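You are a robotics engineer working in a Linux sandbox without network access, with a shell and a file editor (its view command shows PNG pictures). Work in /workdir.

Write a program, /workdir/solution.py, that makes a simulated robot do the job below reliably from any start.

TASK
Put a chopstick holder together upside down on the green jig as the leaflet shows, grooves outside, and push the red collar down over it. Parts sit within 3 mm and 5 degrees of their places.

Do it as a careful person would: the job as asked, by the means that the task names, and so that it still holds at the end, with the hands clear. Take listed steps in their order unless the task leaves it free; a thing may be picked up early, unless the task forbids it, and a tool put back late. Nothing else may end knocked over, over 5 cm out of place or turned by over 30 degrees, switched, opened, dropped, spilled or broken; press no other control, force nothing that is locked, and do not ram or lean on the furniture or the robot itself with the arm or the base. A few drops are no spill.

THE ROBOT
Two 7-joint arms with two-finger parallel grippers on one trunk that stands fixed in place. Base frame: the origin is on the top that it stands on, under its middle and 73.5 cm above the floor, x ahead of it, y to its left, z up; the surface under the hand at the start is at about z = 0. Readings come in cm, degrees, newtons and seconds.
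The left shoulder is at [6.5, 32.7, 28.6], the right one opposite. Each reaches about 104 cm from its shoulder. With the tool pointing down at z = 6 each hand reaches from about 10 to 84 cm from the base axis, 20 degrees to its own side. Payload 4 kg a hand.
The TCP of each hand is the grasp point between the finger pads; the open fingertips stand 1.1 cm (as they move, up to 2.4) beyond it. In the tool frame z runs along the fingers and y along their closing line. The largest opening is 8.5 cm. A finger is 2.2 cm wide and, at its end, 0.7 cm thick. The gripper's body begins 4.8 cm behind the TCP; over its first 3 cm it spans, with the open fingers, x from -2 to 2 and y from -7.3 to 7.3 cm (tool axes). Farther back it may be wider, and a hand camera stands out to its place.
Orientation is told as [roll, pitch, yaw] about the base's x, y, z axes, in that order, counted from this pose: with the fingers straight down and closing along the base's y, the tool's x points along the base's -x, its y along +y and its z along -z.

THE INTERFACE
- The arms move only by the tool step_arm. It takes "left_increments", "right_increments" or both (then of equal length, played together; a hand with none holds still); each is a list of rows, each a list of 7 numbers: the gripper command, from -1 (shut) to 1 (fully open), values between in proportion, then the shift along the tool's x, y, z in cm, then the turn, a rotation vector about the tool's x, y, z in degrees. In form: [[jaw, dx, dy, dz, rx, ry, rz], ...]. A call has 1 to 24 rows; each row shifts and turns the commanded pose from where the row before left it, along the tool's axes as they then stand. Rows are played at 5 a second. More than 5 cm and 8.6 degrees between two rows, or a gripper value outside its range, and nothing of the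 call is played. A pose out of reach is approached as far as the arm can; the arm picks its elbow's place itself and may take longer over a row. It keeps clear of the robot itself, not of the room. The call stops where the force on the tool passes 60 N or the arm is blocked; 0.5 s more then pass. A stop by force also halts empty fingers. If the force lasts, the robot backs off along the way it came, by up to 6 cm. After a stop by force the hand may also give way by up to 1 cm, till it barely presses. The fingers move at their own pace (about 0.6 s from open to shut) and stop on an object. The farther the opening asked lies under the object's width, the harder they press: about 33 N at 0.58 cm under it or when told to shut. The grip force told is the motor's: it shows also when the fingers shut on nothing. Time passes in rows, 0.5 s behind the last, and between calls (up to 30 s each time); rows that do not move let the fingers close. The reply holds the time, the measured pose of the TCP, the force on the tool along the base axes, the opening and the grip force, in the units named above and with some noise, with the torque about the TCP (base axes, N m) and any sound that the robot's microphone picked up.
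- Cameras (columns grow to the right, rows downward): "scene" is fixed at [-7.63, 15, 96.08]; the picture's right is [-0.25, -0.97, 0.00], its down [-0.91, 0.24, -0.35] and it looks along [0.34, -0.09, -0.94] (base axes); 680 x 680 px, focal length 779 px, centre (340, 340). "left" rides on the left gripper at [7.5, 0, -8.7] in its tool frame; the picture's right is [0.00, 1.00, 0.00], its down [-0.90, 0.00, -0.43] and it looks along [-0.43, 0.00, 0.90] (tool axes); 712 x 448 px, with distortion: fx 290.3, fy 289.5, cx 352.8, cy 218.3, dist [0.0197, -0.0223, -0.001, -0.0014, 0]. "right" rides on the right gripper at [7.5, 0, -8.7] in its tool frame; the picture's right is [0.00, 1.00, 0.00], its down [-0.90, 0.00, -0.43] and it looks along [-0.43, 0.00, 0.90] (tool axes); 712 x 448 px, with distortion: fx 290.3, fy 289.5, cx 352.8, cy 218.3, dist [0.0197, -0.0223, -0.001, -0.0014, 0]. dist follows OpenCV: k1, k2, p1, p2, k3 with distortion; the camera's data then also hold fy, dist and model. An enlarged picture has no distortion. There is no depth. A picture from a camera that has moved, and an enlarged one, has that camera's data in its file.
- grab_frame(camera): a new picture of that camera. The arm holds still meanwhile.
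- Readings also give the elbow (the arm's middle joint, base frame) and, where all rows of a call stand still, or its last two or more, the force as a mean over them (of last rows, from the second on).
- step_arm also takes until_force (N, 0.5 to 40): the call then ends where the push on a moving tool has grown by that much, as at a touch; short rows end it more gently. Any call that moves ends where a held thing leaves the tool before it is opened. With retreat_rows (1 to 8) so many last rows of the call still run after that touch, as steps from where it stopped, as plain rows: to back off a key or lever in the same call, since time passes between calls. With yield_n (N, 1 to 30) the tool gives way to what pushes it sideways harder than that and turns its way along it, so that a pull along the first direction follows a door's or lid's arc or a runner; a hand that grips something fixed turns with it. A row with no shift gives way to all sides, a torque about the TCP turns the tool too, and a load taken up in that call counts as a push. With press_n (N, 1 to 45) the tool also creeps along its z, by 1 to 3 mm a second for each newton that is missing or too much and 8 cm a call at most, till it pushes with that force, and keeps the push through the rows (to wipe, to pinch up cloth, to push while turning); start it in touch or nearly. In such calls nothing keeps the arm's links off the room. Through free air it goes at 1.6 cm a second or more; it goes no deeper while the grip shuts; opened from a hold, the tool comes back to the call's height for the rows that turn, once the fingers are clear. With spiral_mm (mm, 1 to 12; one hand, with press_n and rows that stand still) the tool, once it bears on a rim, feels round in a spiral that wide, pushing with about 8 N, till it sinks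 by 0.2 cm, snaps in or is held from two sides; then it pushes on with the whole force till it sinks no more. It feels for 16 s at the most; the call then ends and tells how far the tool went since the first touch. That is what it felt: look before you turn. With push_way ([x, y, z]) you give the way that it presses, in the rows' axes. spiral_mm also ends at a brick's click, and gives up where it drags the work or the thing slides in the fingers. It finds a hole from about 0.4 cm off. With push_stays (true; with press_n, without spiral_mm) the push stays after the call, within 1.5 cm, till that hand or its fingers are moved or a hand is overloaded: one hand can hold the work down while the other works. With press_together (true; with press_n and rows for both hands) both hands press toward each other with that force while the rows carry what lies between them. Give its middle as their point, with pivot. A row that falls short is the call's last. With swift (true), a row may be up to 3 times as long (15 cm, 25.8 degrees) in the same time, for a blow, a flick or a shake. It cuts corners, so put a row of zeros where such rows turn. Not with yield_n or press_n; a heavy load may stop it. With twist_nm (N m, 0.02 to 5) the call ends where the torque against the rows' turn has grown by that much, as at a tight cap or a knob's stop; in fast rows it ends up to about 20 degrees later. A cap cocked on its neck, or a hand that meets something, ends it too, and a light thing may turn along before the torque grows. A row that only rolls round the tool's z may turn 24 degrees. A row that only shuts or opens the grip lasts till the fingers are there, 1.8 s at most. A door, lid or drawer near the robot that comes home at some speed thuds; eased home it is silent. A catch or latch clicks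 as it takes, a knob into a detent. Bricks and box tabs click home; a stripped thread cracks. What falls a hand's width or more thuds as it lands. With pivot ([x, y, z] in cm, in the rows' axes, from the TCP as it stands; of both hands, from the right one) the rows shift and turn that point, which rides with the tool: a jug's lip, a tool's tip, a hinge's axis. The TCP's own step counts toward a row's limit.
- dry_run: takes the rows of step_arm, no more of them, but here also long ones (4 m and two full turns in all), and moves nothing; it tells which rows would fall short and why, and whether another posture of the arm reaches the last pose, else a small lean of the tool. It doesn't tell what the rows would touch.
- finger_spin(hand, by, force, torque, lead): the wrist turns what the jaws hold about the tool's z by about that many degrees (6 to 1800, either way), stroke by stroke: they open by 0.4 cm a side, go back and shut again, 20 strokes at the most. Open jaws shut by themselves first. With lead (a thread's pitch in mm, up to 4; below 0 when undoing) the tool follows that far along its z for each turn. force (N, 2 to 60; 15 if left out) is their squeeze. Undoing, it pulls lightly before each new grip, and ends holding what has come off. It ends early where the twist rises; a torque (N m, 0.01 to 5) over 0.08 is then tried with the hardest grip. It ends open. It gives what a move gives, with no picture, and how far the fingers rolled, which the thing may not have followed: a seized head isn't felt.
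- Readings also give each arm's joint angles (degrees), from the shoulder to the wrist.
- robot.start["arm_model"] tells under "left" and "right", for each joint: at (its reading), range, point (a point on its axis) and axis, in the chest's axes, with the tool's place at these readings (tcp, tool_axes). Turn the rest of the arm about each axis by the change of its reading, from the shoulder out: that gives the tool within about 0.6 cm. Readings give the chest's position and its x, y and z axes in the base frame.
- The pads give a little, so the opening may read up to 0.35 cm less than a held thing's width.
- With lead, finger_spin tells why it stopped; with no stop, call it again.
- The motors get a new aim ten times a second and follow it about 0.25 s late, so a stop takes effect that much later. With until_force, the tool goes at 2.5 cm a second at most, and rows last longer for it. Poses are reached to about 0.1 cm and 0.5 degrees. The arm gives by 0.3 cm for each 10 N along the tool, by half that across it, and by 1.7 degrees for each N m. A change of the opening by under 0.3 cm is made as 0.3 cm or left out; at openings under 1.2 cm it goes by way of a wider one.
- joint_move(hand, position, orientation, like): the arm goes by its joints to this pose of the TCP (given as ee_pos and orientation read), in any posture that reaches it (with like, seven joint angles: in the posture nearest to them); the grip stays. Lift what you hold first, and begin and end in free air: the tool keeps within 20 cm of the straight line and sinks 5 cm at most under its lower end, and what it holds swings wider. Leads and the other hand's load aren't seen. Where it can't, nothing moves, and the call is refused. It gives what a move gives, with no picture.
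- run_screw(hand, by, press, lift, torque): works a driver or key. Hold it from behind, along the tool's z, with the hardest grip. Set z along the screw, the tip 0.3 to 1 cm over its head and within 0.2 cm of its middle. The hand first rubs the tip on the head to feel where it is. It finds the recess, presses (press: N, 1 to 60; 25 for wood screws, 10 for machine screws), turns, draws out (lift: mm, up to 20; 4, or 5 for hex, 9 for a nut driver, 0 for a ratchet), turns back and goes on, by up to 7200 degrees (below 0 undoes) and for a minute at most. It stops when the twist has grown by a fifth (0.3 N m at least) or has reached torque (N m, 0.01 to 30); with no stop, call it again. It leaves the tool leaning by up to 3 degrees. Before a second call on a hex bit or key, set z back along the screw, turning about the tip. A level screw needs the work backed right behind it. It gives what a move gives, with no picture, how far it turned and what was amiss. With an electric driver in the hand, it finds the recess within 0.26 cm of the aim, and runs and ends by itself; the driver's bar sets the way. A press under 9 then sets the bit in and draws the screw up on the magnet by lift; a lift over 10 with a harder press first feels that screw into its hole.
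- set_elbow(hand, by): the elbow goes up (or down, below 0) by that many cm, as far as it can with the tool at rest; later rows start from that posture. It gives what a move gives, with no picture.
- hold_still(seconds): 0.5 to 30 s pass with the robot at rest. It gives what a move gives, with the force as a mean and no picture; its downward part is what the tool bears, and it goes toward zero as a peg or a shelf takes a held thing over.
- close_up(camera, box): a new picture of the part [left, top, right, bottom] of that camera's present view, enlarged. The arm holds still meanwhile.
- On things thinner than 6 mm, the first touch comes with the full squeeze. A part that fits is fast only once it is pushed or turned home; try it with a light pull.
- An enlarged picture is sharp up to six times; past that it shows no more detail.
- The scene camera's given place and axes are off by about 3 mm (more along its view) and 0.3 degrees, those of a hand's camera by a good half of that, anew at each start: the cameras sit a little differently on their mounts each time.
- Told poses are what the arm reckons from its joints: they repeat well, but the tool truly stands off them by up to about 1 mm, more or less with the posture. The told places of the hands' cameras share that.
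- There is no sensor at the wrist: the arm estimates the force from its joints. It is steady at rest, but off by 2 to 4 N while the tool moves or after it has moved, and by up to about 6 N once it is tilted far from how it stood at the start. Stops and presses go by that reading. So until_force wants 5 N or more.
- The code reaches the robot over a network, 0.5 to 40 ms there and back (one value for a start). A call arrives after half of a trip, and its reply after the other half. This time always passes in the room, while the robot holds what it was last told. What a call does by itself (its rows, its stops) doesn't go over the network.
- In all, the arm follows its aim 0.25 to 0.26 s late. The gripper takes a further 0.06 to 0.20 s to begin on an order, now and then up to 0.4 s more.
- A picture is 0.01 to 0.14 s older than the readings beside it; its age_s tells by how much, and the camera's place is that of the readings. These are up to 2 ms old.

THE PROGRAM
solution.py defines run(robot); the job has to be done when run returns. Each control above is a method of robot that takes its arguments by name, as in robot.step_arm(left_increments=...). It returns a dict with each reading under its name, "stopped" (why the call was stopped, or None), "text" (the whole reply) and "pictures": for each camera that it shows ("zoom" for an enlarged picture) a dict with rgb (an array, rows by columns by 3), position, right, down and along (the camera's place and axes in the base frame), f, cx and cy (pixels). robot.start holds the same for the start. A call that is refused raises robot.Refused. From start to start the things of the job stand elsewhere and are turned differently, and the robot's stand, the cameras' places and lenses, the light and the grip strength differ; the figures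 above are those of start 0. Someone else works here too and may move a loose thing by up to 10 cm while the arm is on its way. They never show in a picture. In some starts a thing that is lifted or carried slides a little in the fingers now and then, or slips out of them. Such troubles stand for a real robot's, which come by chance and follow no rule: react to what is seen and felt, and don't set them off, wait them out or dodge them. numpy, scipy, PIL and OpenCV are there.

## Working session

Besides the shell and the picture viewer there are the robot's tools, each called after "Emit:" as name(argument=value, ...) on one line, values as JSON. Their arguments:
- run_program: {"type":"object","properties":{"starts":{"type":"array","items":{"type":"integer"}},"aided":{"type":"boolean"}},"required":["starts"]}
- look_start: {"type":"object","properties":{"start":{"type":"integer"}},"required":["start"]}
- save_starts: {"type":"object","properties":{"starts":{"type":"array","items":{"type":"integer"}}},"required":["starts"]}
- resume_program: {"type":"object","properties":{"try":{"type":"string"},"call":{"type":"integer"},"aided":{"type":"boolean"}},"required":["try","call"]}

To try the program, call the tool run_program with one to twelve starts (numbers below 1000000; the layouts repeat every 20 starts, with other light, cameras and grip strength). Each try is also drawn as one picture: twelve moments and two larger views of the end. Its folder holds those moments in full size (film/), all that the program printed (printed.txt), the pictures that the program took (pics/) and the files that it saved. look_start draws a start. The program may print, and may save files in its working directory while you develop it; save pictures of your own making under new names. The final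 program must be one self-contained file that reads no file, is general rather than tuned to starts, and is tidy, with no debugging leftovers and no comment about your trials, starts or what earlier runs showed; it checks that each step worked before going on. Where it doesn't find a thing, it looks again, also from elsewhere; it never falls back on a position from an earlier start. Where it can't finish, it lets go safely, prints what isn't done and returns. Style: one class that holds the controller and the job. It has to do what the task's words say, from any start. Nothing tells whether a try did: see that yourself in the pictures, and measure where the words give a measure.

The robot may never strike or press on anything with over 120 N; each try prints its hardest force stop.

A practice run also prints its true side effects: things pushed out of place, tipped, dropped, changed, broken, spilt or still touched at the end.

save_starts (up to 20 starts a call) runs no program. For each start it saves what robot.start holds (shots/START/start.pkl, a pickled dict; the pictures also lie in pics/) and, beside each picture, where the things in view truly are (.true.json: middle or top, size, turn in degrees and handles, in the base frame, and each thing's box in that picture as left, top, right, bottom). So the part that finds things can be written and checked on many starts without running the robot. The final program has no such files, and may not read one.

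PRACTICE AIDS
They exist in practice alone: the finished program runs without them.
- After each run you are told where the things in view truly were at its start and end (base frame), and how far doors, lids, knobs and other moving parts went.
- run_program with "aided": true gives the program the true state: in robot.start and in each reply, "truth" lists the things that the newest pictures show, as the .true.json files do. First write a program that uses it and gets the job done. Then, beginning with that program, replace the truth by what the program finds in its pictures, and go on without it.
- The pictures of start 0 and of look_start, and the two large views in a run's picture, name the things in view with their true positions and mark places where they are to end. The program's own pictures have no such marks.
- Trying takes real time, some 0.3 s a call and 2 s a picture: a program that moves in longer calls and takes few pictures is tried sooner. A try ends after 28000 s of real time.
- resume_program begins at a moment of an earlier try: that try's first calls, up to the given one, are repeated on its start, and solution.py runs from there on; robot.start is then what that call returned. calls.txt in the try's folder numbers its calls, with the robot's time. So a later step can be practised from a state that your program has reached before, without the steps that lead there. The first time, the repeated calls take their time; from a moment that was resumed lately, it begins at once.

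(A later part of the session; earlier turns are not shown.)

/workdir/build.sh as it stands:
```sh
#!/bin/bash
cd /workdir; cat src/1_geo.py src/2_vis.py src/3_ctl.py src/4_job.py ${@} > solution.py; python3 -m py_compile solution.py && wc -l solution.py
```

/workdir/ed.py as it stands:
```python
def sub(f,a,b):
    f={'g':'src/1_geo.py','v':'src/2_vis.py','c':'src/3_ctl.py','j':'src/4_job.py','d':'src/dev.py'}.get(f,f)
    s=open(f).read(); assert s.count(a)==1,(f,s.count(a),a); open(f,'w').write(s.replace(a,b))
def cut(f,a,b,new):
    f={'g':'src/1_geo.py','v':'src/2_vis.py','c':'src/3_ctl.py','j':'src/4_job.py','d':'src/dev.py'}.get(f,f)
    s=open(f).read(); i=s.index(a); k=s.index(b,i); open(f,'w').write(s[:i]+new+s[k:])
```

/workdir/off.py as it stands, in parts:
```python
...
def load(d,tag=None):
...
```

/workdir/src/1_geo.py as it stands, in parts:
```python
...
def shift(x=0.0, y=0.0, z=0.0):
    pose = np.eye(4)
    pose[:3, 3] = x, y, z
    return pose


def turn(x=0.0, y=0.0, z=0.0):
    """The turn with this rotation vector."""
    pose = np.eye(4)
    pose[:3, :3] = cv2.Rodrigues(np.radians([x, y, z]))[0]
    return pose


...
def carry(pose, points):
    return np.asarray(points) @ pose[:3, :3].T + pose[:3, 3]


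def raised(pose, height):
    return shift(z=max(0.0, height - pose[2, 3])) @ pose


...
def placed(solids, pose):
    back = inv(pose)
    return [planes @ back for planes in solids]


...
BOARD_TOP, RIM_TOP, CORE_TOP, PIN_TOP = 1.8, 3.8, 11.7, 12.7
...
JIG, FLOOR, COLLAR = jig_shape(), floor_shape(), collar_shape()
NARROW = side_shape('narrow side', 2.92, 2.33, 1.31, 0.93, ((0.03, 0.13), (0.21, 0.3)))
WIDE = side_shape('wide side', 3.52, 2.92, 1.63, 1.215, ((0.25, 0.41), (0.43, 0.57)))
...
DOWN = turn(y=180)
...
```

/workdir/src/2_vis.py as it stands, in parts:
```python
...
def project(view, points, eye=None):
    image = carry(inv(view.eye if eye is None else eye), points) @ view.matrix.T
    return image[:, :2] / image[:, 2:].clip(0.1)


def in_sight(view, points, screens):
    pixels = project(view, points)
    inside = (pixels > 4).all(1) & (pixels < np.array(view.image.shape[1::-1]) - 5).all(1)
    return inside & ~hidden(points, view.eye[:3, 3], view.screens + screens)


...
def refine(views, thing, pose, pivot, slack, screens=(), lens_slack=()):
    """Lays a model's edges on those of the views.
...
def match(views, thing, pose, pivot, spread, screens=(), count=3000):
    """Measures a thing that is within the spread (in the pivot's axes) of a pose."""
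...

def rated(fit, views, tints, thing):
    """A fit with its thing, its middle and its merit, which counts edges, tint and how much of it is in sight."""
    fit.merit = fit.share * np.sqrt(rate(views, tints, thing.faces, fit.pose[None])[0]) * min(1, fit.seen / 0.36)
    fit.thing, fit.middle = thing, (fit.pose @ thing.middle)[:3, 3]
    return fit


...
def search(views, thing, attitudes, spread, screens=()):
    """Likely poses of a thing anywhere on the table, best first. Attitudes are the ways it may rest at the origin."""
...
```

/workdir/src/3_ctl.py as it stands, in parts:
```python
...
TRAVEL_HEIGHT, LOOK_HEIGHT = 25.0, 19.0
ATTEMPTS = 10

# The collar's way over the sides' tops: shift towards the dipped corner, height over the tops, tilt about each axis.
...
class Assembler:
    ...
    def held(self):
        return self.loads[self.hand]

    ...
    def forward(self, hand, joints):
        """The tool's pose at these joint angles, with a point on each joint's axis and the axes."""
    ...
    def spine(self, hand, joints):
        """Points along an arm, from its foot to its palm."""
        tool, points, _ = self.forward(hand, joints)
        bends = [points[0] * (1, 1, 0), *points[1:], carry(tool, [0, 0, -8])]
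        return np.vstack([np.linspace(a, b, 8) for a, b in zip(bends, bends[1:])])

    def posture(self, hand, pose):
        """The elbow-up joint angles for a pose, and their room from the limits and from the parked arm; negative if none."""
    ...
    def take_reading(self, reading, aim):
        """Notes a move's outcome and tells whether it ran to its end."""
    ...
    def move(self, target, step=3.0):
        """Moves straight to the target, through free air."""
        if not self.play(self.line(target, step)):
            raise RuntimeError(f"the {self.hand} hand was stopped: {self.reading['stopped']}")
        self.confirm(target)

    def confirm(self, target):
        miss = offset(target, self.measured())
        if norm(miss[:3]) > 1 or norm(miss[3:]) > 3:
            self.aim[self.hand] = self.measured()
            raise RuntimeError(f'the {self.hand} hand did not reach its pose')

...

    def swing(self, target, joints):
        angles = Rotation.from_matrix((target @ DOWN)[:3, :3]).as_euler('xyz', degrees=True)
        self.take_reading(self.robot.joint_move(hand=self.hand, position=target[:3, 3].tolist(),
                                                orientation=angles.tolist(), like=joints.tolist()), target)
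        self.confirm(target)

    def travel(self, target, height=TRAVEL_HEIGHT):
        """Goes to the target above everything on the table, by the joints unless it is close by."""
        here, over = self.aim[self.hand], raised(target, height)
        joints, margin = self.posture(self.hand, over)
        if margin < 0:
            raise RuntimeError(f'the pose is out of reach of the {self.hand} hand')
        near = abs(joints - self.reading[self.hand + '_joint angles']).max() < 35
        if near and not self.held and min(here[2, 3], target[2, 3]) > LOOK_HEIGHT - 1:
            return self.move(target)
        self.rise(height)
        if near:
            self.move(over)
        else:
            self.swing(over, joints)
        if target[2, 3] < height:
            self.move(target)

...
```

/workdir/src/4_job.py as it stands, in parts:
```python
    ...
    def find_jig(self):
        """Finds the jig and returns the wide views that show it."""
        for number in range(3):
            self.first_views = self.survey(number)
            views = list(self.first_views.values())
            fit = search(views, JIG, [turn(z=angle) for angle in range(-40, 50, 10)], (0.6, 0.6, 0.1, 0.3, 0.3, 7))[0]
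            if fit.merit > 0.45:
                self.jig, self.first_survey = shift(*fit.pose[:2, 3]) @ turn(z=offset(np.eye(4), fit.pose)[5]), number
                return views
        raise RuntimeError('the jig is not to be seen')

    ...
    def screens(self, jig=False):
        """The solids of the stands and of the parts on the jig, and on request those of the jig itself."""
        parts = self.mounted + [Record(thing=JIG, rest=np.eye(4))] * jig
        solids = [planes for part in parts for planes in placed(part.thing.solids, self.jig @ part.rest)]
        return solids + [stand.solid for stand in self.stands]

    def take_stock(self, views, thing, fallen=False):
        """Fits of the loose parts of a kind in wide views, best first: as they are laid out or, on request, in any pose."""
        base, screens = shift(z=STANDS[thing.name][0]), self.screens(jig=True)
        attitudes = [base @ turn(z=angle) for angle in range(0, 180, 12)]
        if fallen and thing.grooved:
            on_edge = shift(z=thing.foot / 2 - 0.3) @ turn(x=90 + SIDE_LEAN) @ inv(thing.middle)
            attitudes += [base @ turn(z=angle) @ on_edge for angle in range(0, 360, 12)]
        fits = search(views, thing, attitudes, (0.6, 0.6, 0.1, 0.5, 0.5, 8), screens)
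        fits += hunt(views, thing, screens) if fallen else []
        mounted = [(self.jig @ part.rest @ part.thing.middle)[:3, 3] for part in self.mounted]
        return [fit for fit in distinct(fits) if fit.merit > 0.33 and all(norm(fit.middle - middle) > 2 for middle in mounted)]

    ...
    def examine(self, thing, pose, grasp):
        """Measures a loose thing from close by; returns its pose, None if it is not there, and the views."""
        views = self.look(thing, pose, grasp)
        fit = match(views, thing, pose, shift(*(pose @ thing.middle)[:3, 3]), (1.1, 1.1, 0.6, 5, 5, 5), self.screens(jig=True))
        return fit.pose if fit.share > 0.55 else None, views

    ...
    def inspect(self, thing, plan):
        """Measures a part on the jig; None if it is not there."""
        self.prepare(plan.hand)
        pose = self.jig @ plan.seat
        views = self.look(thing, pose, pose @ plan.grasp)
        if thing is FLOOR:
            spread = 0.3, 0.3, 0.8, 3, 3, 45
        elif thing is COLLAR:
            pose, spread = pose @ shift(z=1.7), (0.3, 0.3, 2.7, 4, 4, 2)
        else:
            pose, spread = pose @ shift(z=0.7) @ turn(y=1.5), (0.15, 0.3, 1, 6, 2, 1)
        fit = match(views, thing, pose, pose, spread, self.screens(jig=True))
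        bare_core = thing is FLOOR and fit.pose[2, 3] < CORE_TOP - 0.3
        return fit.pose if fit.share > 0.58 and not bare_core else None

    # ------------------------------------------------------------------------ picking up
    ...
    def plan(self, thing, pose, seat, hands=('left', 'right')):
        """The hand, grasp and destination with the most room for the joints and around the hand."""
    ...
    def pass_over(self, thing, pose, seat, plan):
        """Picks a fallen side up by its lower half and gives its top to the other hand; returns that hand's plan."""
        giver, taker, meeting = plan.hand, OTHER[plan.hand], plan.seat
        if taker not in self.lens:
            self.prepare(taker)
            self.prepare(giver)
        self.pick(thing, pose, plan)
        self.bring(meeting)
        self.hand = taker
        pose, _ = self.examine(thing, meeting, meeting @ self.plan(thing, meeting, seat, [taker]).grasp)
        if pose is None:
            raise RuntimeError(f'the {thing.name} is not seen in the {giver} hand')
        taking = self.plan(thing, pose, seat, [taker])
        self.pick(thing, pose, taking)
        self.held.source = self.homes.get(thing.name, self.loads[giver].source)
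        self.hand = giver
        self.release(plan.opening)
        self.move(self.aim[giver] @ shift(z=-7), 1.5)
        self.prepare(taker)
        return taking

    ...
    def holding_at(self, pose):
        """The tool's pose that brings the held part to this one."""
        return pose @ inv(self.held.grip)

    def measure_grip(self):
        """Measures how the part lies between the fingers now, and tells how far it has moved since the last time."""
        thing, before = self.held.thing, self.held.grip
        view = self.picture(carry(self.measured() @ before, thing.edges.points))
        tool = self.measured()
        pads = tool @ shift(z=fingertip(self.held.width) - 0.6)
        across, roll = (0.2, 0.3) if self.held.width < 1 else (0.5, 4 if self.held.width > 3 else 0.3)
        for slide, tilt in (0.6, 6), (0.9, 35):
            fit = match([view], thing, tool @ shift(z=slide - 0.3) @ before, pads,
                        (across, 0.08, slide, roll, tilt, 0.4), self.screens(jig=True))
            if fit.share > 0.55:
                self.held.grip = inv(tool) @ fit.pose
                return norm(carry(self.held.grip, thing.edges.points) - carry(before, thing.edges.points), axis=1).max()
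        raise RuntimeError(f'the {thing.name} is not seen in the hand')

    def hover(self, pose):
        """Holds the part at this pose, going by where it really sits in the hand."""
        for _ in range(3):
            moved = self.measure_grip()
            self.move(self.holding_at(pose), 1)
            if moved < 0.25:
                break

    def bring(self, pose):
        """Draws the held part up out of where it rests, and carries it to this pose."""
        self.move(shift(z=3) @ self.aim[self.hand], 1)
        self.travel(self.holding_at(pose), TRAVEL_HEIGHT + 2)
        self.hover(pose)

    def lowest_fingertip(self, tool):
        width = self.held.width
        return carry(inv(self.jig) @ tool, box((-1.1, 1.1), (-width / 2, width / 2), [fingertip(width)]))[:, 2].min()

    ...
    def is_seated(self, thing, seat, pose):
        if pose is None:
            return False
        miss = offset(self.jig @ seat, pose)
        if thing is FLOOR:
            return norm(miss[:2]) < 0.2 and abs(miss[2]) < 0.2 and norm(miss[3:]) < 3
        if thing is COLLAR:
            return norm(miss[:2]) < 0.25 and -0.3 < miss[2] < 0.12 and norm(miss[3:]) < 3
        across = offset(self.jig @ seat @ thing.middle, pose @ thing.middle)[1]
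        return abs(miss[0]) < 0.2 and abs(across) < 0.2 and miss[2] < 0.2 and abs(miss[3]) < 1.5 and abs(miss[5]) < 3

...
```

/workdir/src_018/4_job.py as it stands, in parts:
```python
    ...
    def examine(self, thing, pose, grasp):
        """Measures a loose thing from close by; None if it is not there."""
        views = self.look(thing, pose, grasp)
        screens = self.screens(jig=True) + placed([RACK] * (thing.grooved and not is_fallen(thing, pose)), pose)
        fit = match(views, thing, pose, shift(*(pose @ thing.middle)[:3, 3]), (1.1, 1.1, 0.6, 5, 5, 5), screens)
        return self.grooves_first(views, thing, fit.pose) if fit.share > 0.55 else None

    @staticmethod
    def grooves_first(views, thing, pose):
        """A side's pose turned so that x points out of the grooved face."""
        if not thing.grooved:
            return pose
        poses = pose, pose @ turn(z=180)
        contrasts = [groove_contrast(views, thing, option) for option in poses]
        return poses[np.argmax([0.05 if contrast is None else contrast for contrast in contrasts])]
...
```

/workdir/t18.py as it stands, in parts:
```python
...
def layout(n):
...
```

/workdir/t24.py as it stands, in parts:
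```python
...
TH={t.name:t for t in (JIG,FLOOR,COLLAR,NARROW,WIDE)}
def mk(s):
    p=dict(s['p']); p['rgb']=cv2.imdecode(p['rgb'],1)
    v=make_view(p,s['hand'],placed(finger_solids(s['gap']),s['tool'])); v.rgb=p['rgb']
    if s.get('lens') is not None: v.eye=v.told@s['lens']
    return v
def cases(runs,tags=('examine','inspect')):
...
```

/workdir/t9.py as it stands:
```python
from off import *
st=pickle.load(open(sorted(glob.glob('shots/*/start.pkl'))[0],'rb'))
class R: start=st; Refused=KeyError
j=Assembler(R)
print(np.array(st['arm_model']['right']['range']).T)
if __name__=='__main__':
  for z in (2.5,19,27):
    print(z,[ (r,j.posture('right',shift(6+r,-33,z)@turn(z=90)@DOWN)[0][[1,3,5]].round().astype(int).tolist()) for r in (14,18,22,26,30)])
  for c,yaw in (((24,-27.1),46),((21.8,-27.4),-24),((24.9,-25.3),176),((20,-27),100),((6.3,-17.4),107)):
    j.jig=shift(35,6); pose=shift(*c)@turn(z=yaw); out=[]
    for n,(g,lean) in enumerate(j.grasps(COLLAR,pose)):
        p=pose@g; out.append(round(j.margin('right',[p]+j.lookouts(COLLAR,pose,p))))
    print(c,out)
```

```bash
cd /workdir && python3 - <<'E'
from ed import *
cut('j',"""        for slide, tilt in (0.6, 6), (0.9, 35):""","""    def hover(""","""        screens = self.screens(jig=True)
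        fits = [refine([view], thing, tool @ before, pads, (across, 0.08, 0.3, roll, 3, 0.4), screens)]
        for slide, tilt in (0.6, 6), (1.1, 12), (0.9, 35):
            fits.append(match([view], thing, tool @ shift(z=slide - 0.3) @ before, pads, (across, 0.08, slide, roll, tilt, 0.4), screens))
        fit = fits[np.argmax([fit.share - 0.015 * i for i, fit in enumerate(fits)])]
        if fit.share < 0.65:
            raise RuntimeError(f'the {thing.name} is not seen in the hand')
        self.held.grip = inv(tool) @ fit.pose
        return norm(carry(self.held.grip, thing.edges.points) - carry(before, thing.edges.points), axis=1).max()

""")
E
cat > t27.py <<'E'
from t24 import *
C=pickle.load(open('v/mg.pkl','rb')); out=[]
for x in C:
    if x.t is None or (x.run=='020_start4' and 46<x.i<53): continue
    th=TH[x.name]; v=mk(x.s); f=x.fits[0]; tool=x.s['tool']; before=tool@shift(z=-0.3)@inv(tool)@f[1]
    w=x.s['gap']; across,roll=(0.2,0.3) if w<1 else (0.5,4 if w>3 else 0.3)
    fits=[refine([v],th,before,f[2],(across,0.08,0.3,roll,3,0.4),f[5])]
    for slide,tilt in (0.6, 6), (1.1, 12), (0.9, 35): fits.append(match([v],th,tool@shift(z=slide-0.3)@inv(tool)@before,f[2],(across,0.08,slide,roll,tilt,0.4),f[5]))
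    e=lambda p: norm((p@th.middle)[:3,3]-x.t['centre'])
    k=np.argmax([f.share-0.015*i for i,f in enumerate(fits)])
    out.append((x.run,x.i,x.name,e(before),k,np.array([f.share for f in fits]),np.array([e(f.pose) for f in fits])))
pickle.dump(out,open('v/mg2.pkl','wb'))
for o in out:
    if o[6][o[4]]>0.34 or o[5].max()<0.8: print(o[0],o[1],o[2][:6],'before %.2f'%o[3],*o[4:])
print(np.bincount([o[4] for o in out]))
E
time python3 t27.py
```

```text
013_start36 25 narrow before 0.30 1 [0.98 1.   1.   0.99] [0.39 0.43 0.44 0.4 ]
013_start37 38 wide s before 0.12 2 [0.93 0.95 0.97 0.97] [0.16 0.2  0.45 0.45]
013_start38 14 floor before 0.26 1 [0.66 0.8  0.78 0.78] [0.19 0.13 0.13 0.13]
014_start50 14 floor before 0.31 1 [0.65 0.76 0.75 0.75] [0.3  0.17 0.18 0.18]
020_start12 78 wide s before 0.31 1 [0.82 0.94 0.93 0.93] [0.18 0.92 0.82 0.93]
020_start12 79 wide s before 0.84 0 [0.94 0.93 0.91 0.94] [0.91 0.91 0.92 0.91]
020_start4 90 wide s before 0.16 1 [0.87 0.9  0.9  0.81] [0.15 0.89 0.94 0.18]
020_start4 91 wide s before 0.87 0 [0.92 0.92 0.77 0.79] [0.86 0.84 0.88 0.9 ]
[133 132  21   7]
real	2m11.642s
user	4m7.166s
sys	0m2.174s
```

```bash
cd /workdir && cat > t28.py <<'E'
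from t18 import *
S=pickle.load(open('runs/020_start4/views.pkl','rb'))
for i in (43,44,45,46): print(i,S[i]['hand'],S[i]['tool'][:3,3],j.posture(S[i]['hand'],S[i]['tool']))
layout(4); j.jig=S[45]['jig']; print(j.jig[:3,3])
pose=S[45]['fits'][-1][3]; seat=turn(z=-90)@side_seat
j.hand='left'; pl=j.plan(NARROW,pose,seat,['left']); print(pl.key)
a=shift(z=3)@pose@pl.grasp; b=raised(j.jig@seat@shift(1.2,0,3.8)@pl.grasp,27)
qa,ma=j.posture('left',a); qb,mb=j.posture('left',b); print(a[:3,3],qa,ma); print(b[:3,3],qb,mb)
for u in np.linspace(0,1,7):
    q=qa+u*(qb-qa); print(j.forward('left',q)[0][:3,3], cdist(j.spine('left',q),j.parked['right']).min().round(1))
E
python3 t28.py; ls runs/020_start4; ls runs/020_start4/film | head -20
```

```text
[[-175. -126. -175.    2. -175. -117. -175.]
 [ 175.  126.  175.  145.  175.  117.  175.]]
43 right [31.02 -8.03 23.03] (array([  7.01,   8.7 ,   0.  , 134.49, -62.89,  51.64, -49.11]), np.float64(10.507561075660533))
44 left [27.59  7.04 28.24] (array([ 10.47,  -2.61,   0.  , 133.21, -56.78,  56.03,  26.1 ]), np.float64(11.786390830011044))
45 left [27.62 -0.05 35.35] (array([ 27.11,  -5.7 ,   0.  , 120.54, -51.04,  53.88,   0.52]), np.float64(16.29610733265784))
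46 left [38.97 39.25 16.67] (array([-10.92,  14.7 ,   0.  , 118.88,   0.09,  46.21, -79.14]), np.float64(26.118780340974524))
[35.01 10.95 -0.  ]
('narrow side', 'left', 0)
[31.81 -2.87 28.62] [ 27.95   7.04   0.   122.33 -61.81  45.52  16.05] 22.673243917624063
[34.22  7.32 27.  ] [ 40.33  11.05   0.   101.35  -2.38  65.76 140.48] 33.050046236000156
[31.81 -2.87 28.62] 45.0
[30.26 -2.35 27.92] 44.3
[29.38 -1.14 27.15] 44.4
[29.33  0.62 26.48] 45.2
[30.14  2.75 26.12] 46.5
[31.8   5.04 26.23] 48.3
[34.22  7.32 27.  ] 50.4
calls.txt
film
film.png
log.txt
pics
printed.txt
solution.py
views.pkl
00_0s.png
01_32s.png
02_119s.png
03_151s.png
04_197s.png
05_254s.png
06_348s.png
07_443s.png
08_548s.png
09_692s.png
10_940s.png
11_1061s.png
```

```bash
cd /workdir && cat > t29.py <<'E'
from t24 import *
runs=sorted(os.path.basename(os.path.dirname(p)) for p in glob.glob('runs/*/views.pkl') if p[5:8]>='009')
def colour(views,pts,screens):
    out=[]
    for v in views:
        p=pts[in_sight(v,pts,screens)]
        if len(p): out.append(cv2.remap(v.image,np.float32(project(v,p))[None],None,cv2.INTER_LINEAR)[0])
    return np.median(np.vstack(out),axis=0)
R=[]
for c in cases(runs,('inspect',)):
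    if c.th is not FLOOR: continue
    vs=[mk(s) for s in c.vs]; jig=c.vs[0]['jig']
    a=colour(vs,carry(c.fit,FLOOR.skin.points),[]); b=colour(vs,carry(jig,JIG.skin.points),placed(JIG.solids,jig))
    R.append((c.err<0.6,(a/b).round(2),c.run,round(c.fit[2,3]-CORE_TOP,2)))
for r in sorted(R,key=lambda r:r[1][0])[:16]: print(*r)
print(len(R), np.percentile([r[3] for r in R if r[0]],[0,50,100]))
E
time python3 t29.py
```

```text
False [1.01 0.98 0.97] 016_start52 -0.36
False [1.01 0.97 0.96] 016_start52 -0.31
False [1.07 1.04 1.02] 016_start57 -0.22
False [1.08 1.05 1.04] 016_start52 -0.4
False [1.11 1.09 1.09] 016_start48 -0.33
False [1.11 1.08 1.07] 016_start52 -0.36
False [1.11 1.09 1.08] 016_start56 -0.3
True [1.31 1.19 1.24] 018_start0 -0.04
True [1.34 1.23 1.24] 018_start0 -0.01
True [1.34 1.23 1.24] 020_start0 -0.04
True [1.38 1.23 1.21] 013_start37 -0.03
True [1.42 1.21 1.19] 014_start47 -0.03
True [1.43 1.24 1.19] 014_start48 -0.07
True [1.43 1.22 1.18] 016_start57 -0.06
True [1.43 1.32 1.29] 020_start0 -0.04
True [1.45 1.26 1.23] 018_start10 -0.01
56 [-0.13 -0.05  0.01]
real	0m12.892s
user	0m17.352s
sys	0m4.553s
```

```bash
cd /workdir && python3 - <<'E'
from ed import *
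sub('v',"""def rated(fit, views, tints, thing):""","""def redness(views, thing, pose):
    \"\"\"How bright a thing's faces are in the red channel.\"\"\"
    points, values = carry(pose, thing.skin.points), []
    for view in views:
        columns, rows = np.int32(project(view, points[in_sight(view, points, placed(thing.solids, pose))])).T
        values += list(view.image[rows, columns, 0])
    return np.median(values or 0)


def rated(fit, views, tints, thing):""")
sub('j',"""        bare_core = thing is FLOOR and fit.pose[2, 3] < CORE_TOP - 0.3
        return fit.pose if fit.share > 0.58 and not bare_core else None
""","""        sunken = thing is FLOOR and fit.pose[2, 3] < CORE_TOP - 0.12
        bare_core = sunken and redness(views, FLOOR, fit.pose) < 1.22 * redness(views, JIG, self.jig)
        return fit.pose if fit.share > CONVINCING_SHARE and not bare_core else None
""")
sub('j',"fit.pose if fit.share > 0.55 else None, views","fit.pose if fit.share > CONVINCING_SHARE else None, views")
sub('j',"        if fit.share < 0.65:\n","        if fit.share < CONVINCING_SHARE:\n")
sub('c',"ATTEMPTS = 10\n","CONVINCING_SHARE = 0.66\nATTEMPTS = 10\n")
sub('j',"return norm(miss[:2]) < 0.2 and abs(miss[2]) < 0.2 and norm(miss[3:]) < 3\n        if thing is COLLAR","return norm(miss[:2]) < 0.2 and abs(miss[2]) < 0.2 and norm(miss[3:5]) < 5 and abs(miss[5]) < 3\n        if thing is COLLAR")
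cut('c',"""    def swing(self""","""    def travel(""","""    def swing(self, target, joints):
        \"\"\"Goes to the target by the joints; where the robot finds no way, in steps along that of evenly turning joints.\"\"\"
        angles = Rotation.from_matrix((target @ DOWN)[:3, :3]).as_euler('xyz', degrees=True)
        try:
            self.take_reading(self.robot.joint_move(hand=self.hand, position=target[:3, 3].tolist(),
                                                    orientation=angles.tolist(), like=joints.tolist()), target)
        except self.robot.Refused:
            for between in np.linspace(self.reading[self.hand + '_joint angles'], joints, 8)[1:-1]:
                self.move(raised(self.forward(self.hand, between)[0], TRAVEL_HEIGHT + 2))
            self.move(target)
        self.confirm(target)

""")
cut('j',"""    def bring(self""","""    def lowest_fingertip""","""    def convey(self, pose):
        \"\"\"Draws the held part up out of where it rests, and carries it to this pose.\"\"\"
        self.move(shift(z=3) @ self.aim[self.hand], 1)
        self.travel(self.holding_at(pose), TRAVEL_HEIGHT + 2)

    def bring(self, pose):
        self.convey(pose)
        self.hover(pose)

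""")
sub('j',"        self.bring(meeting)\n","        self.convey(meeting)\n")
E
cat t21.py t11.py
```

```text
from t19 import *
import off
from t9 import j
def truepose(views,th,c,scr,cache={}):
    pass
if __name__=='__main__':
  exec(sys.argv[1],vars(off)); bad=0;SEEN=[];n=0;tries=0
  for d in sys.argv[2:]:
    views,T,J,scr=setup(d)
    for th in NARROW,WIDE:
        C=[t for t in T if t['name']==th.name]
        for t in C:
            c=np.array(t['centre']); r=c-J[:3,3]
            if abs(r[0]-4)<.3 and abs(r[2]-7.1)<.15 or r[1]<-45: continue
            known=[]
            for o in C:
                if o is not t:
                    oc=np.array(o['centre'])
                    known.append(oc+(box((-.6,.6),(-3.5,3.5),(-6,6)) if o['tilt']<20 else box((-4.5,4.5),(-4.5,4.5),(-1,2))))
            keep=[v.interest.copy() for v in views]
            for v in views:
                for k in known: cv2.fillConvexPoly(v.interest,cv2.convexHull(np.int32(project(v,k))),0)
            j.jig=J; j.stands=[Record(solid=s) for s in scr[len(JIG.solids):]]; j.take_stock(views,th,fallen=True)
            F=[Record(middle=(p.pose@th.middle)[:3,3],pose=p.pose,merit=p.merit,share=0,seen=0) for p in j.loose if p.thing is th] or [Record(middle=np.zeros(3),pose=np.eye(4),merit=0,share=0,seen=0)]
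            for v,k in zip(views,keep): v.interest=k
            G=[f for f in F if all(norm(f.middle-o['centre'])>1 for o in C if o is not t)] or F
            f=G[0]; e=norm(f.middle-c); n+=1; SEEN.append(round(f.seen,2)); tries+=len(F)/2
            if e>.6 or f.merit<.55: bad+=e>.6; print(d[4:],th.name[0],r.round(1),t['tilt'],f'n{len(F)//2} err {e:.2f} tilt {np.degrees(np.arccos(f.pose[2,2])):.0f} share {f.share:.2f} merit {f.merit:.2f} seen {f.seen:.2f}','MISS'*int(e>.6),[(round(float(norm(f.middle-c)),1),round(float(f.merit),2)) for f in F])
  print(sys.argv[1],'bad',bad,'of',n,'tries',tries/n,sorted(SEEN)[:12])
from off import *
TH={t.name:t for t in (JIG,FLOOR,COLLAR,NARROW,WIDE)}
def V(s):
    p=dict(s['p']); p['rgb']=cv2.imdecode(p['rgb'],1)
    v=make_view(p,s['hand'],placed(finger_solids(s['gap']),s['tool'])); v.rgb=p['rgb']
    if s['lens'] is not None: v.eye=v.told@s['lens']
    return v
if __name__=='__main__':
  rng=np.random.default_rng(1); res={}
  for d in sys.argv[1:]:
    S=pickle.load(open(f'runs/{d}/views.pkl','rb'))
    for i,s in enumerate(S):
        if s['tag'] not in ('examine','inspect','measure_grip') or not s.get('fits'): continue
        name,pose,pivot,old,share,scr=s['fits'][-1]; th=TH[name]
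        vs=[V(s)] if s['tag']=='measure_grip' else [V(S[i-1]),V(s)]
        if s['tag']=='examine': sp=(1.1,1.1,.6,5,5,5); pose=pivot@nudge(rng.uniform(-.6,.6,6)*sp)@inv(pivot)@old
        elif s['tag']=='measure_grip': sp=(.6,.05,.8,.3,8,.3); pose=pivot@shift(z=.4)@inv(pivot)@pose
        elif th is FLOOR: sp=(.3,.3,.8,3,3,45)
        elif th is COLLAR: sp=(.3,.3,2.5,4,4,2); pose=shift(z=1.5)@pose; pivot=pose
        else: sp=(.15,.3,.9,6,2,1); pose=pose@shift(z=.6)@turn(y=1.5); pivot=pose
        t0=time.time(); f=match(vs,th,pose,pivot,sp,scr); t=time.time()-t0
        e=min(norm(carry(f.pose@turn(z=a),th.edges.points)-carry(old,th.edges.points),axis=1).max() for a in (0,90,180,270))
        res.setdefault((s['tag'],name),[]).append((share,f.share,e,t))
        if share>.55 and (e>.12 or f.share<share-.1) or share<=.55 and f.share>.45: print(d,i,s['tag'],name,round(share,2),round(f.share,2),round(e,2))
  for k,v in res.items(): v=np.array(v); print(k,len(v),v[v[:,0]>.55].mean(0),v[v[:,0]>.55,1].min().round(2))
```

```bash
cd /workdir && cat t19.py | head -30; cat > t30.py <<'E'
from t24 import *
from t9 import j
import sys
runs=sorted(os.path.basename(os.path.dirname(p)) for p in glob.glob('runs/*/views.pkl') if p[5:8]>='012')[int(sys.argv[1])::2]
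for d in runs:
    S=pickle.load(open(f'/workdir/runs/{d}/views.pkl','rb')); S8=[s for s in S[:8] if s['tag']=='survey']
    J=[s['jig'] for s in S if s['jig'] is not None][-1]
    vs=[mk(s) for s in S8]; T={(t['name'],tuple(np.round(t['centre']))):t for s in S8 for t in s['truth'] or []}.values(); del S
    F=search(vs, JIG, [turn(z=angle) for angle in range(-40, 50, 10)], (0.6, 0.6, 0.1, 0.3, 0.3, 7))
    out=[d,f'jig {F[0].merit:.2f} e{norm((F[0].pose-J)[:2,3]):.1f} next {F[1].merit if len(F)>1 else 0:.2f}']
    j.jig=J; j.stands=[]; j.mounted=[]
    for th in FLOOR,NARROW,WIDE,COLLAR:
        F=j.take_stock(vs,th)
        out.append(th.name[0]+' '+' '.join(('' if any(th.name in t['name'] and norm(f.middle-t['centre'])<1.2 for t in T) else 'x')+f'{f.merit:.2f}'[1:] for f in F[:3]))
    print(' | '.join(out),flush=True)
E
(OMP_NUM_THREADS=1 python3 t30.py 0 > v/s0.txt 2>&1 & OMP_NUM_THREADS=1 python3 t30.py 1 > v/s1.txt 2>&1; wait); cat v/s0.txt v/s1.txt | sort | sed 's/_start//'
```

```text
from t11 import *
def setup(d,last=None):
    S=pickle.load(open(f'runs/{d}/views.pkl','rb'))
    idx=[i for i,s in enumerate(S) if s['tag']=='survey']; runs=np.split(idx,np.flatnonzero(np.diff(idx)>1)+1)
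    first=[V(S[i]) for i in runs[0]]; rr=runs[-1 if last is None else last][:8]; views=[V(S[i]) for i in rr]
    for v in views:
        for f in first:
            if f.hand==v.hand and norm(offset(f.told,v.told))<2: v.interest=changes(f,v)
    T={}
    for i in rr:
        for t in S[i]['truth']: T[t['name'],tuple(np.round(t['centre']))]=t
    J=S[rr[-1]]['jig']
    scr=placed(JIG.solids,J)+[solid(carry(J@shift(4,y),b)) for y in (17,-17,27.5,-27.5) for b in RACK]
    return views,list(T.values()),J,scr
if __name__=='__main__':
  for d in sys.argv[1:]:
    views,T,J,scr=setup(d); print(d,len(views))
    for th in NARROW,WIDE:
        t0=time.time(); F=hunt(views,th,scr); dt=time.time()-t0
        C=[t for t in T if t['name']==th.name]; used=set()
        for t in C:
            c=np.array(t['centre']); r=c-J[:3,3]
            if abs(r[0]-4)<.3 and abs(r[2]-7.1)<.15: used|={i for i,f in enumerate(F) if norm(f.middle-c)<1}; continue
            i=int(np.argmin([norm(f.middle-c) for f in F])); f=F[i]; e=norm(f.middle-c)
            if e<1: used.add(i)
            print('  ',th.name[0],r.round(1),t['tilt'],f'#{i} err {e:.2f} tilt {np.degrees(np.arccos(f.pose[2,2])):.0f} share {f.share:.2f} tint {f.tint:.2f}','MISS'*int(e>.6))
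        print('     false',[f'{f.share:.2f}/{f.tint:.2f}' for i,f in enumerate(F) if i not in used and f.merit>.25],f'{dt:.0f}s')
 [ 175.  126.  175.  145.  175.  117.  175.]]
 [ 175.  126.  175.  145.  175.  117.  175.]]
01233 | jig 0.74 e0.1 next 0.23 | f .72 x.43 x.38 | n .70 .61 x.42 | w .70 .67 | c .82
01234 | jig 0.70 e0.3 next 0.22 | f .69 x.41 x.38 | n .69 .69 x.45 | w .68 .68 x.44 | c .81
01235 | jig 0.48 e0.2 next 0.23 | f .60 x.42 x.38 | n .62 .55 | w .61 .56 | c .69
01236 | jig 0.70 e0.3 next 0.26 | f .75 x.44 x.42 | n .62 .54 x.37 | w .66 .53 | c .60
01333 | jig 0.71 e0.1 next 0.22 | f .71 x.42 x.41 | n .68 .59 x.42 | w .66 .65 | c .83
01336 | jig 0.71 e0.3 next 0.25 | f .76 x.43 x.42 | n .60 .50 x.36 | w .66 .55 | c .61
01337 | jig 0.76 e0.1 next 0.22 | f .63 x.48 x.42 | n .65 .58 x.37 | w .61 .55 | c .71
01338 | jig 0.74 e0.3 next 0.20 | f .82 x.40 x.38 | n .64 .49 | w .64 .63 | c .70
01339 | jig 0.56 e0.2 next 0.23 | f .48 x.39 x.33 | n .49 .44 x.34 | w .51 .48 | c .84
01340 | jig 0.72 e0.1 next 0.20 | f .74 x.45 x.38 | n .58 .55 x.34 | w .54 .50 | c .57
01341 | jig 0.60 e0.4 next 0.23 | f .65 x.46 x.36 | n .60 .60 | w .59 .58 | c .74
01342 | jig 0.67 e0.1 next 0.21 | f .66 x.45 x.38 | n .70 .59 | w .72 .56 | c .68
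01443 | jig 0.74 e0.1 next 0.20 | f .70 x.49 x.38 | n .69 .66 x.39 | w .70 .66 | c .74
01444 | jig 0.60 e0.3 next 0.22 | f .66 x.44 x.41 | n .61 .49 x.38 | w .60 .53 | c .76
01445 | jig 0.64 e0.1 next 0.20 | f .62 x.36 x.36 | n .57 .53 x.37 | w .57 .44 | c .46
01446 | jig 0.82 e0.1 next 0.26 | f .81 x.49 x.42 | n .65 .64 | w .69 .68 | c .91
01447 | jig 0.63 e0.2 next 0.24 | f .56 x.41 x.37 | n .57 .56 x.36 | w .64 .60 | c .61
01448 | jig 0.76 e0.1 next 0.25 | f .78 x.45 x.41 | n .65 .62 x.34 | w .67 .62 | c .86
01449 | jig 0.52 e0.2 next 0.23 | f .69 x.44 x.41 | n .60 .49 | w .59 .56 | c .70
01450 | jig 0.78 e0.1 next 0.23 | f .77 x.45 x.43 | n .65 .57 x.39 | w .66 .62 | c .91
01452 | jig 0.75 e0.2 next 0.28 | f .57 x.46 x.44 | n .69 .66 x.40 | w .64 .61 | c .61
01454 | jig 0.65 e0.2 next 0.22 | f .66 x.47 x.42 | n .70 .65 x.49 | w .74 .70 x.43 | c .77
01455 | jig 0.74 e0.2 next 0.25 | f .71 x.43 x.43 | n .66 .61 | w .66 .64 | c .86
01648 | jig 0.75 e0.2 next 0.28 | f .79 x.44 x.39 | n .65 .59 x.35 | w .65 .64 | c .84
01652 | jig 0.74 e0.3 next 0.27 | f .60 x.46 x.45 | n .67 .62 x.38 | w .65 .64 | c .65
01656 | jig 0.83 e0.1 next 0.27 | f .83 x.43 x.38 | n .63 .55 | w .64 .59 | c .83
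01657 | jig 0.64 e0.2 next 0.23 | f .62 x.49 x.42 | n .68 .53 x.34 | w .64 .50 | c .81
0180 | jig 0.60 e0.1 next 0.21 | f .54 x.40 x.39 | n .48 .38 x.33 | w .52 .45 | c .52
0181 | jig 0.85 e0.1 next 0.23 | f .84 x.46 x.41 | n .66 .65 x.35 | w .68 .67 | c .90
01810 | jig 0.78 e0.1 next 0.26 | f .67 x.41 x.39 | n .62 .56 | w .62 .60 | c .79
0182 | jig 0.64 e0.2 next 0.17 | f .62 x.40 x.34 | n .63 .61 | w .67 .67 | c .66
0183 | jig 0.61 e0.1 next 0.18 | f .61 x.41 x.40 | n .63 .50 x.35 | w .71 .55 | c .60
0184 | jig 0.60 e0.3 next 0.21 | f .58 x.37 x.35 | n .63 .49 | w .61 .60 | c .74
0185 | jig 0.77 e0.1 next 0.24 | f .73 x.44 x.42 | n .63 .58 x.40 | w .62 .60 | c .57
0187 | jig 0.74 e0.3 next 0.27 | f .64 x.44 x.36 | n .58 .56 x.34 | w .64 .61 | c .85
01911 | jig 0.60 e0.3 next 0.22 | f .57 x.44 x.41 | n .57 .56 x.36 | w .59 .52 | c .51
01913 | jig 0.77 e0.3 next 0.23 | f .74 x.47 x.43 | n .62 .62 x.36 | w .72 .71 | c .83
01914 | jig 0.78 e0.2 next 0.23 | f .73 x.39 | n .64 .61 x.41 | w .69 .69 x.33 | c .87
01915 | jig 0.83 e0.0 next 0.25 | f .84 x.43 x.42 | n .68 .67 | w .71 .70 | c .92
01918 | jig 0.60 e0.4 next 0.24 | f .59 x.47 x.42 | n .56 .54 | w .56 .54 | c .67
0192 | jig 0.63 e0.2 next 0.21 | f .62 x.37 x.37 | n .64 .64 | w .67 .66 | c .63
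0198 | jig 0.72 e0.0 next 0.27 | f .66 x.47 x.44 | n .62 .57 x.38 | w .61 .58 | c .72
0199 | jig 0.77 e0.1 next 0.24 | f .81 x.41 x.38 | n .67 .52 x.40 | w .66 .60 | c .80
0200 | jig 0.60 e0.1 next 0.22 | f .56 x.41 x.39 | n .45 .42 | w .50 .42 | c .53
0201 | jig 0.84 e0.1 next 0.23 | f .84 x.46 x.45 | n .68 .67 x.34 | w .70 .69 | c .91
02012 | jig 0.63 e0.1 next 0.25 | f .69 x.46 x.42 | n .61 .55 x.40 | w .62 .50 | c .68
0204 | jig 0.60 e0.3 next 0.20 | f .59 x.43 x.37 | n .63 .49 | w .60 .59 | c .74
[[-175. -126. -175.    2. -175. -117. -175.]
[[-175. -126. -175.    2. -175. -117. -175.]
```

```bash
cd /workdir && python3 - <<'E'
from ed import *
sub('j',"if fit.merit > 0.45:","if fit.merit > 0.37:")
sub('j',"if fit.merit > 0.33 and","if fit.merit > 0.3 and")
E
cp -r src src_021 && ./build.sh src/dev.py && python3 -c "import solution" && rm -rf runs/009* runs/010* runs/011* && df -h . | tail -1
```

```text
1281 solution.py
/dev/vda        252G  4.3G   77G   6% /
```

Emit:
run_program(starts=[60,62,68,72,74,65,66,69], aided=true)

```text
start 60: the program ran to its end; ended at 483 s after 268 calls; force stops 0; side effects: none; picture: runs/021_start60/film.png
truly, at the start (base frame, cm): wide side middle [34.0, 18.0, 7.1], turned -90.0 degrees; narrow side middle [34.0, 28.5, 7.1], turned -90.0 degrees; wide side middle [34.0, -16.0, 7.1], turned -90.0 degrees; narrow side middle [34.0, -26.5, 7.1], turned -90.0 degrees; square floor middle [22.0, 20.0, 1.9], turned -70.0 degrees; red collar middle [6.5, -13.1, 0.8], turned 19.0 degrees; leaflet middle [50.4, -6.7, 13.3], turned -93.0 degrees
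truly, at the end (base frame, cm): wide side middle [32.9, 1.0, 7.7], turned 90.0 degrees; narrow side middle [30.0, 3.9, 7.7], turned -180.0 degrees; wide side middle [27.1, 1.0, 7.7], turned -90.0 degrees; narrow side middle [30.0, -1.9, 7.7], turned 0.0 degrees; square floor middle [30.0, 1.0, 12.0], turned -180.0 degrees; red collar middle [30.0, 1.0, 10.6], turned 90.0 degrees
The holder is put together and the collar is pushed down.
[]

start 62: the program ran to its end; ended at 508 s after 288 calls; force stops 0; side effects: none; picture: runs/021_start62/film.png
truly, at the start (base frame, cm): wide side middle [34.0, 38.0, 7.1], turned -90.0 degrees; narrow side middle [34.0, 48.5, 7.1], turned -90.0 degrees; wide side middle [34.0, 4.0, 7.1], turned -90.0 degrees; narrow side middle [34.0, -6.5, 7.1], turned -90.0 degrees; square floor middle [22.0, 40.0, 1.9], turned -70.0 degrees; red collar middle [12.5, -0.8, 0.8], turned 103.0 degrees; leaflet middle [56.8, 27.9, 13.3], turned -95.0 degrees; glue bottle middle [60.0, -23.0, 8.8], turned -105.0 degrees; g clamp middle [59.0, 68.0, 1.3], turned -70.0 degrees
truly, at the end (base frame, cm): wide side middle [32.9, 21.0, 7.7], turned 90.0 degrees; narrow side middle [30.0, 23.9, 7.7], turned 180.0 degrees; wide side middle [27.1, 21.0, 7.7], turned -90.0 degrees; narrow side middle [30.0, 18.1, 7.7], turned 0.0 degrees; square floor middle [30.0, 21.0, 12.0], turned -90.0 degrees; red collar middle [30.0, 21.0, 10.3], turned 90.0 degrees
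The holder is put together and the collar is pushed down.
[]

start 68: the program ran to its end; ended at 502 s after 290 calls; force stops 0; side effects: none; picture: runs/021_start68/film.png
truly, at the start (base frame, cm): wide side middle [39.0, 23.0, 7.1], turned -90.0 degrees; narrow side middle [39.0, 33.5, 7.1], turned -90.0 degrees; wide side middle [39.0, -11.0, 7.1], turned -90.0 degrees; narrow side middle [39.0, -21.5, 7.1], turned -90.0 degrees; square floor middle [27.0, 25.0, 1.9], turned -70.0 degrees; red collar middle [24.0, -27.1, 0.8], turned 46.0 degrees; g clamp middle [64.0, 53.0, 1.3], turned -70.0 degrees; leaflet middle [55.3, 11.8, 13.3], turned -93.0 degrees
truly, at the end (base frame, cm): wide side middle [37.9, 6.0, 7.7], turned 90.0 degrees; narrow side middle [35.0, 8.9, 7.7], turned 180.0 degrees; wide side middle [32.1, 6.0, 7.7], turned -90.0 degrees; narrow side middle [35.0, 3.1, 7.7], turned 0.0 degrees; square floor middle [35.0, 6.0, 12.0], turned 180.0 degrees; red collar middle [35.0, 6.0, 10.4], turned 90.0 degrees
The holder is put together and the collar is pushed down.
[]

start 72: the program ran to its end; ended at 502 s after 275 calls; force stops 0; side effects: none; picture: runs/021_start72/film.png
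truly, at the start (base frame, cm): wide side middle [39.0, 23.0, 7.1], turned -90.0 degrees; narrow side middle [39.0, 33.5, 7.1], turned -90.0 degrees; wide side middle [39.0, -11.0, 7.1], turned -90.0 degrees; narrow side middle [39.0, -21.5, 7.1], turned -90.0 degrees; square floor middle [27.0, 25.0, 1.9], turned -70.0 degrees; red collar middle [21.8, -27.4, 0.8], turned -24.0 degrees; leaflet middle [55.4, 1.3, 13.3], turned -86.0 degrees
truly, at the end (base frame, cm): wide side middle [37.9, 6.0, 7.7], turned 90.0 degrees; narrow side middle [35.0, 8.9, 7.7], turned 180.0 degrees; wide side middle [32.1, 6.0, 7.7], turned -90.0 degrees; narrow side middle [35.0, 3.1, 7.7], turned 0.0 degrees; square floor middle [35.0, 6.0, 12.0], turned -90.0 degrees; red collar middle [35.0, 6.0, 10.4], turned -90.0 degrees
The holder is put together and the collar is pushed down.
[]

start 74: the program ran to its end; ended at 529 s after 272 calls; force stops 0; side effects: none; picture: runs/021_start74/film.png
truly, at the start (base frame, cm): wide side middle [29.0, 23.0, 7.1], turned -90.0 degrees; narrow side middle [29.0, 33.5, 7.1], turned -90.0 degrees; wide side middle [29.0, -11.0, 7.1], turned -90.0 degrees; narrow side middle [29.0, -21.5, 7.1], turned -90.0 degrees; square floor middle [17.0, 25.0, 1.9], turned -70.0 degrees; red collar middle [17.9, -13.6, 0.8], turned 75.0 degrees; leaflet middle [53.5, 17.1, 13.3], turned -95.0 degrees; g clamp middle [54.0, 53.0, 1.3], turned -70.0 degrees
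truly, at the end (base frame, cm): wide side middle [27.9, 6.0, 7.7], turned 90.0 degrees; narrow side middle [25.0, 8.9, 7.7], turned -180.0 degrees; wide side middle [22.1, 6.0, 7.7], turned -90.0 degrees; narrow side middle [25.0, 3.1, 7.7], turned 0.0 degrees; square floor middle [25.0, 6.0, 12.0], turned -90.0 degrees; red collar middle [25.0, 6.0, 10.3], turned 90.0 degrees
The holder is put together and the collar is pushed down.
[]

start 65: the program ran to its end; ended at 550 s after 314 calls; force stops 0; side effects: none; picture: runs/021_start65/film.png
truly, at the start (base frame, cm): wide side middle [34.0, 18.0, 7.1], turned -90.0 degrees; narrow side middle [34.0, 28.5, 7.1], turned -90.0 degrees; wide side middle [34.0, -16.0, 7.1], turned -90.0 degrees; narrow side middle [34.0, -26.5, 7.1], turned -90.0 degrees; square floor middle [22.0, 20.0, 1.9], turned -70.0 degrees; red collar middle [6.3, -17.4, 0.8], turned 107.0 degrees; leaflet middle [55.1, 4.7, 13.3], turned -105.0 degrees
truly, at the end (base frame, cm): wide side middle [32.9, 1.0, 7.7], turned 90.0 degrees; narrow side middle [30.0, 3.9, 7.7], turned 180.0 degrees; wide side middle [27.1, 1.0, 7.7], turned -90.0 degrees; narrow side middle [30.0, -1.9, 7.7], turned 0.0 degrees; square floor middle [30.0, 1.0, 12.0], turned 180.0 degrees; red collar middle [30.0, 1.0, 10.3], turned 90.0 degrees
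The holder is put together and the collar is pushed down.
['wide side slipped out of fingers']

start 66: the program ran to its end; ended at 632 s after 327 calls; force stops 0; side effects: none; picture: runs/021_start66/film.png
truly, at the start (base frame, cm): wide side middle [39.0, 23.0, 7.1], turned -90.0 degrees; narrow side middle [39.0, 33.5, 7.1], turned -90.0 degrees; wide side middle [39.0, -11.0, 7.1], turned -90.0 degrees; narrow side middle [39.0, -21.5, 7.1], turned -90.0 degrees; square floor middle [27.0, 25.0, 1.9], turned -70.0 degrees; red collar middle [24.9, -25.3, 0.8], turned 176.0 degrees; leaflet middle [57.5, 3.4, 13.3], turned -84.0 degrees; g clamp middle [64.0, 53.0, 1.3], turned -70.0 degrees
truly, at the end (base frame, cm): wide side middle [37.9, 6.0, 7.7], turned 90.0 degrees; narrow side middle [35.0, 8.9, 7.7], turned 180.0 degrees; wide side middle [32.1, 6.0, 7.7], turned -90.0 degrees; narrow side middle [35.0, 3.1, 7.7], turned 0.0 degrees; square floor middle [35.0, 6.0, 12.0], turned 180.0 degrees; red collar middle [35.0, 6.0, 10.3], turned -90.0 degrees
The holder is put together and the collar is pushed down.
['fingers met something on their way']

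start 69: the program ran to its end; ended at 537 s after 304 calls; force stops 0; side effects: none; picture: runs/021_start69/film.png
truly, at the start (base frame, cm): wide side middle [39.0, 23.0, 7.1], turned -90.0 degrees; narrow side middle [39.0, 33.5, 7.1], turned -90.0 degrees; wide side middle [39.0, -11.0, 7.1], turned -90.0 degrees; narrow side middle [39.0, -21.5, 7.1], turned -90.0 degrees; square floor middle [27.0, 25.0, 1.9], turned -70.0 degrees; red collar middle [15.8, -2.0, 0.8], turned -63.0 degrees; leaflet middle [59.5, 16.8, 13.3], turned -94.0 degrees
truly, at the end (base frame, cm): wide side middle [37.9, 6.0, 7.7], turned 90.0 degrees; narrow side middle [35.0, 8.9, 7.7], turned 180.0 degrees; wide side middle [32.1, 6.0, 7.7], turned -90.0 degrees; narrow side middle [35.0, 3.1, 7.7], turned 0.0 degrees; square floor middle [35.0, 6.0, 12.0], turned 180.0 degrees; red collar middle [35.0, 6.0, 10.3], turned -90.0 degrees
The holder is put together and the collar is pushed down.
[]
```

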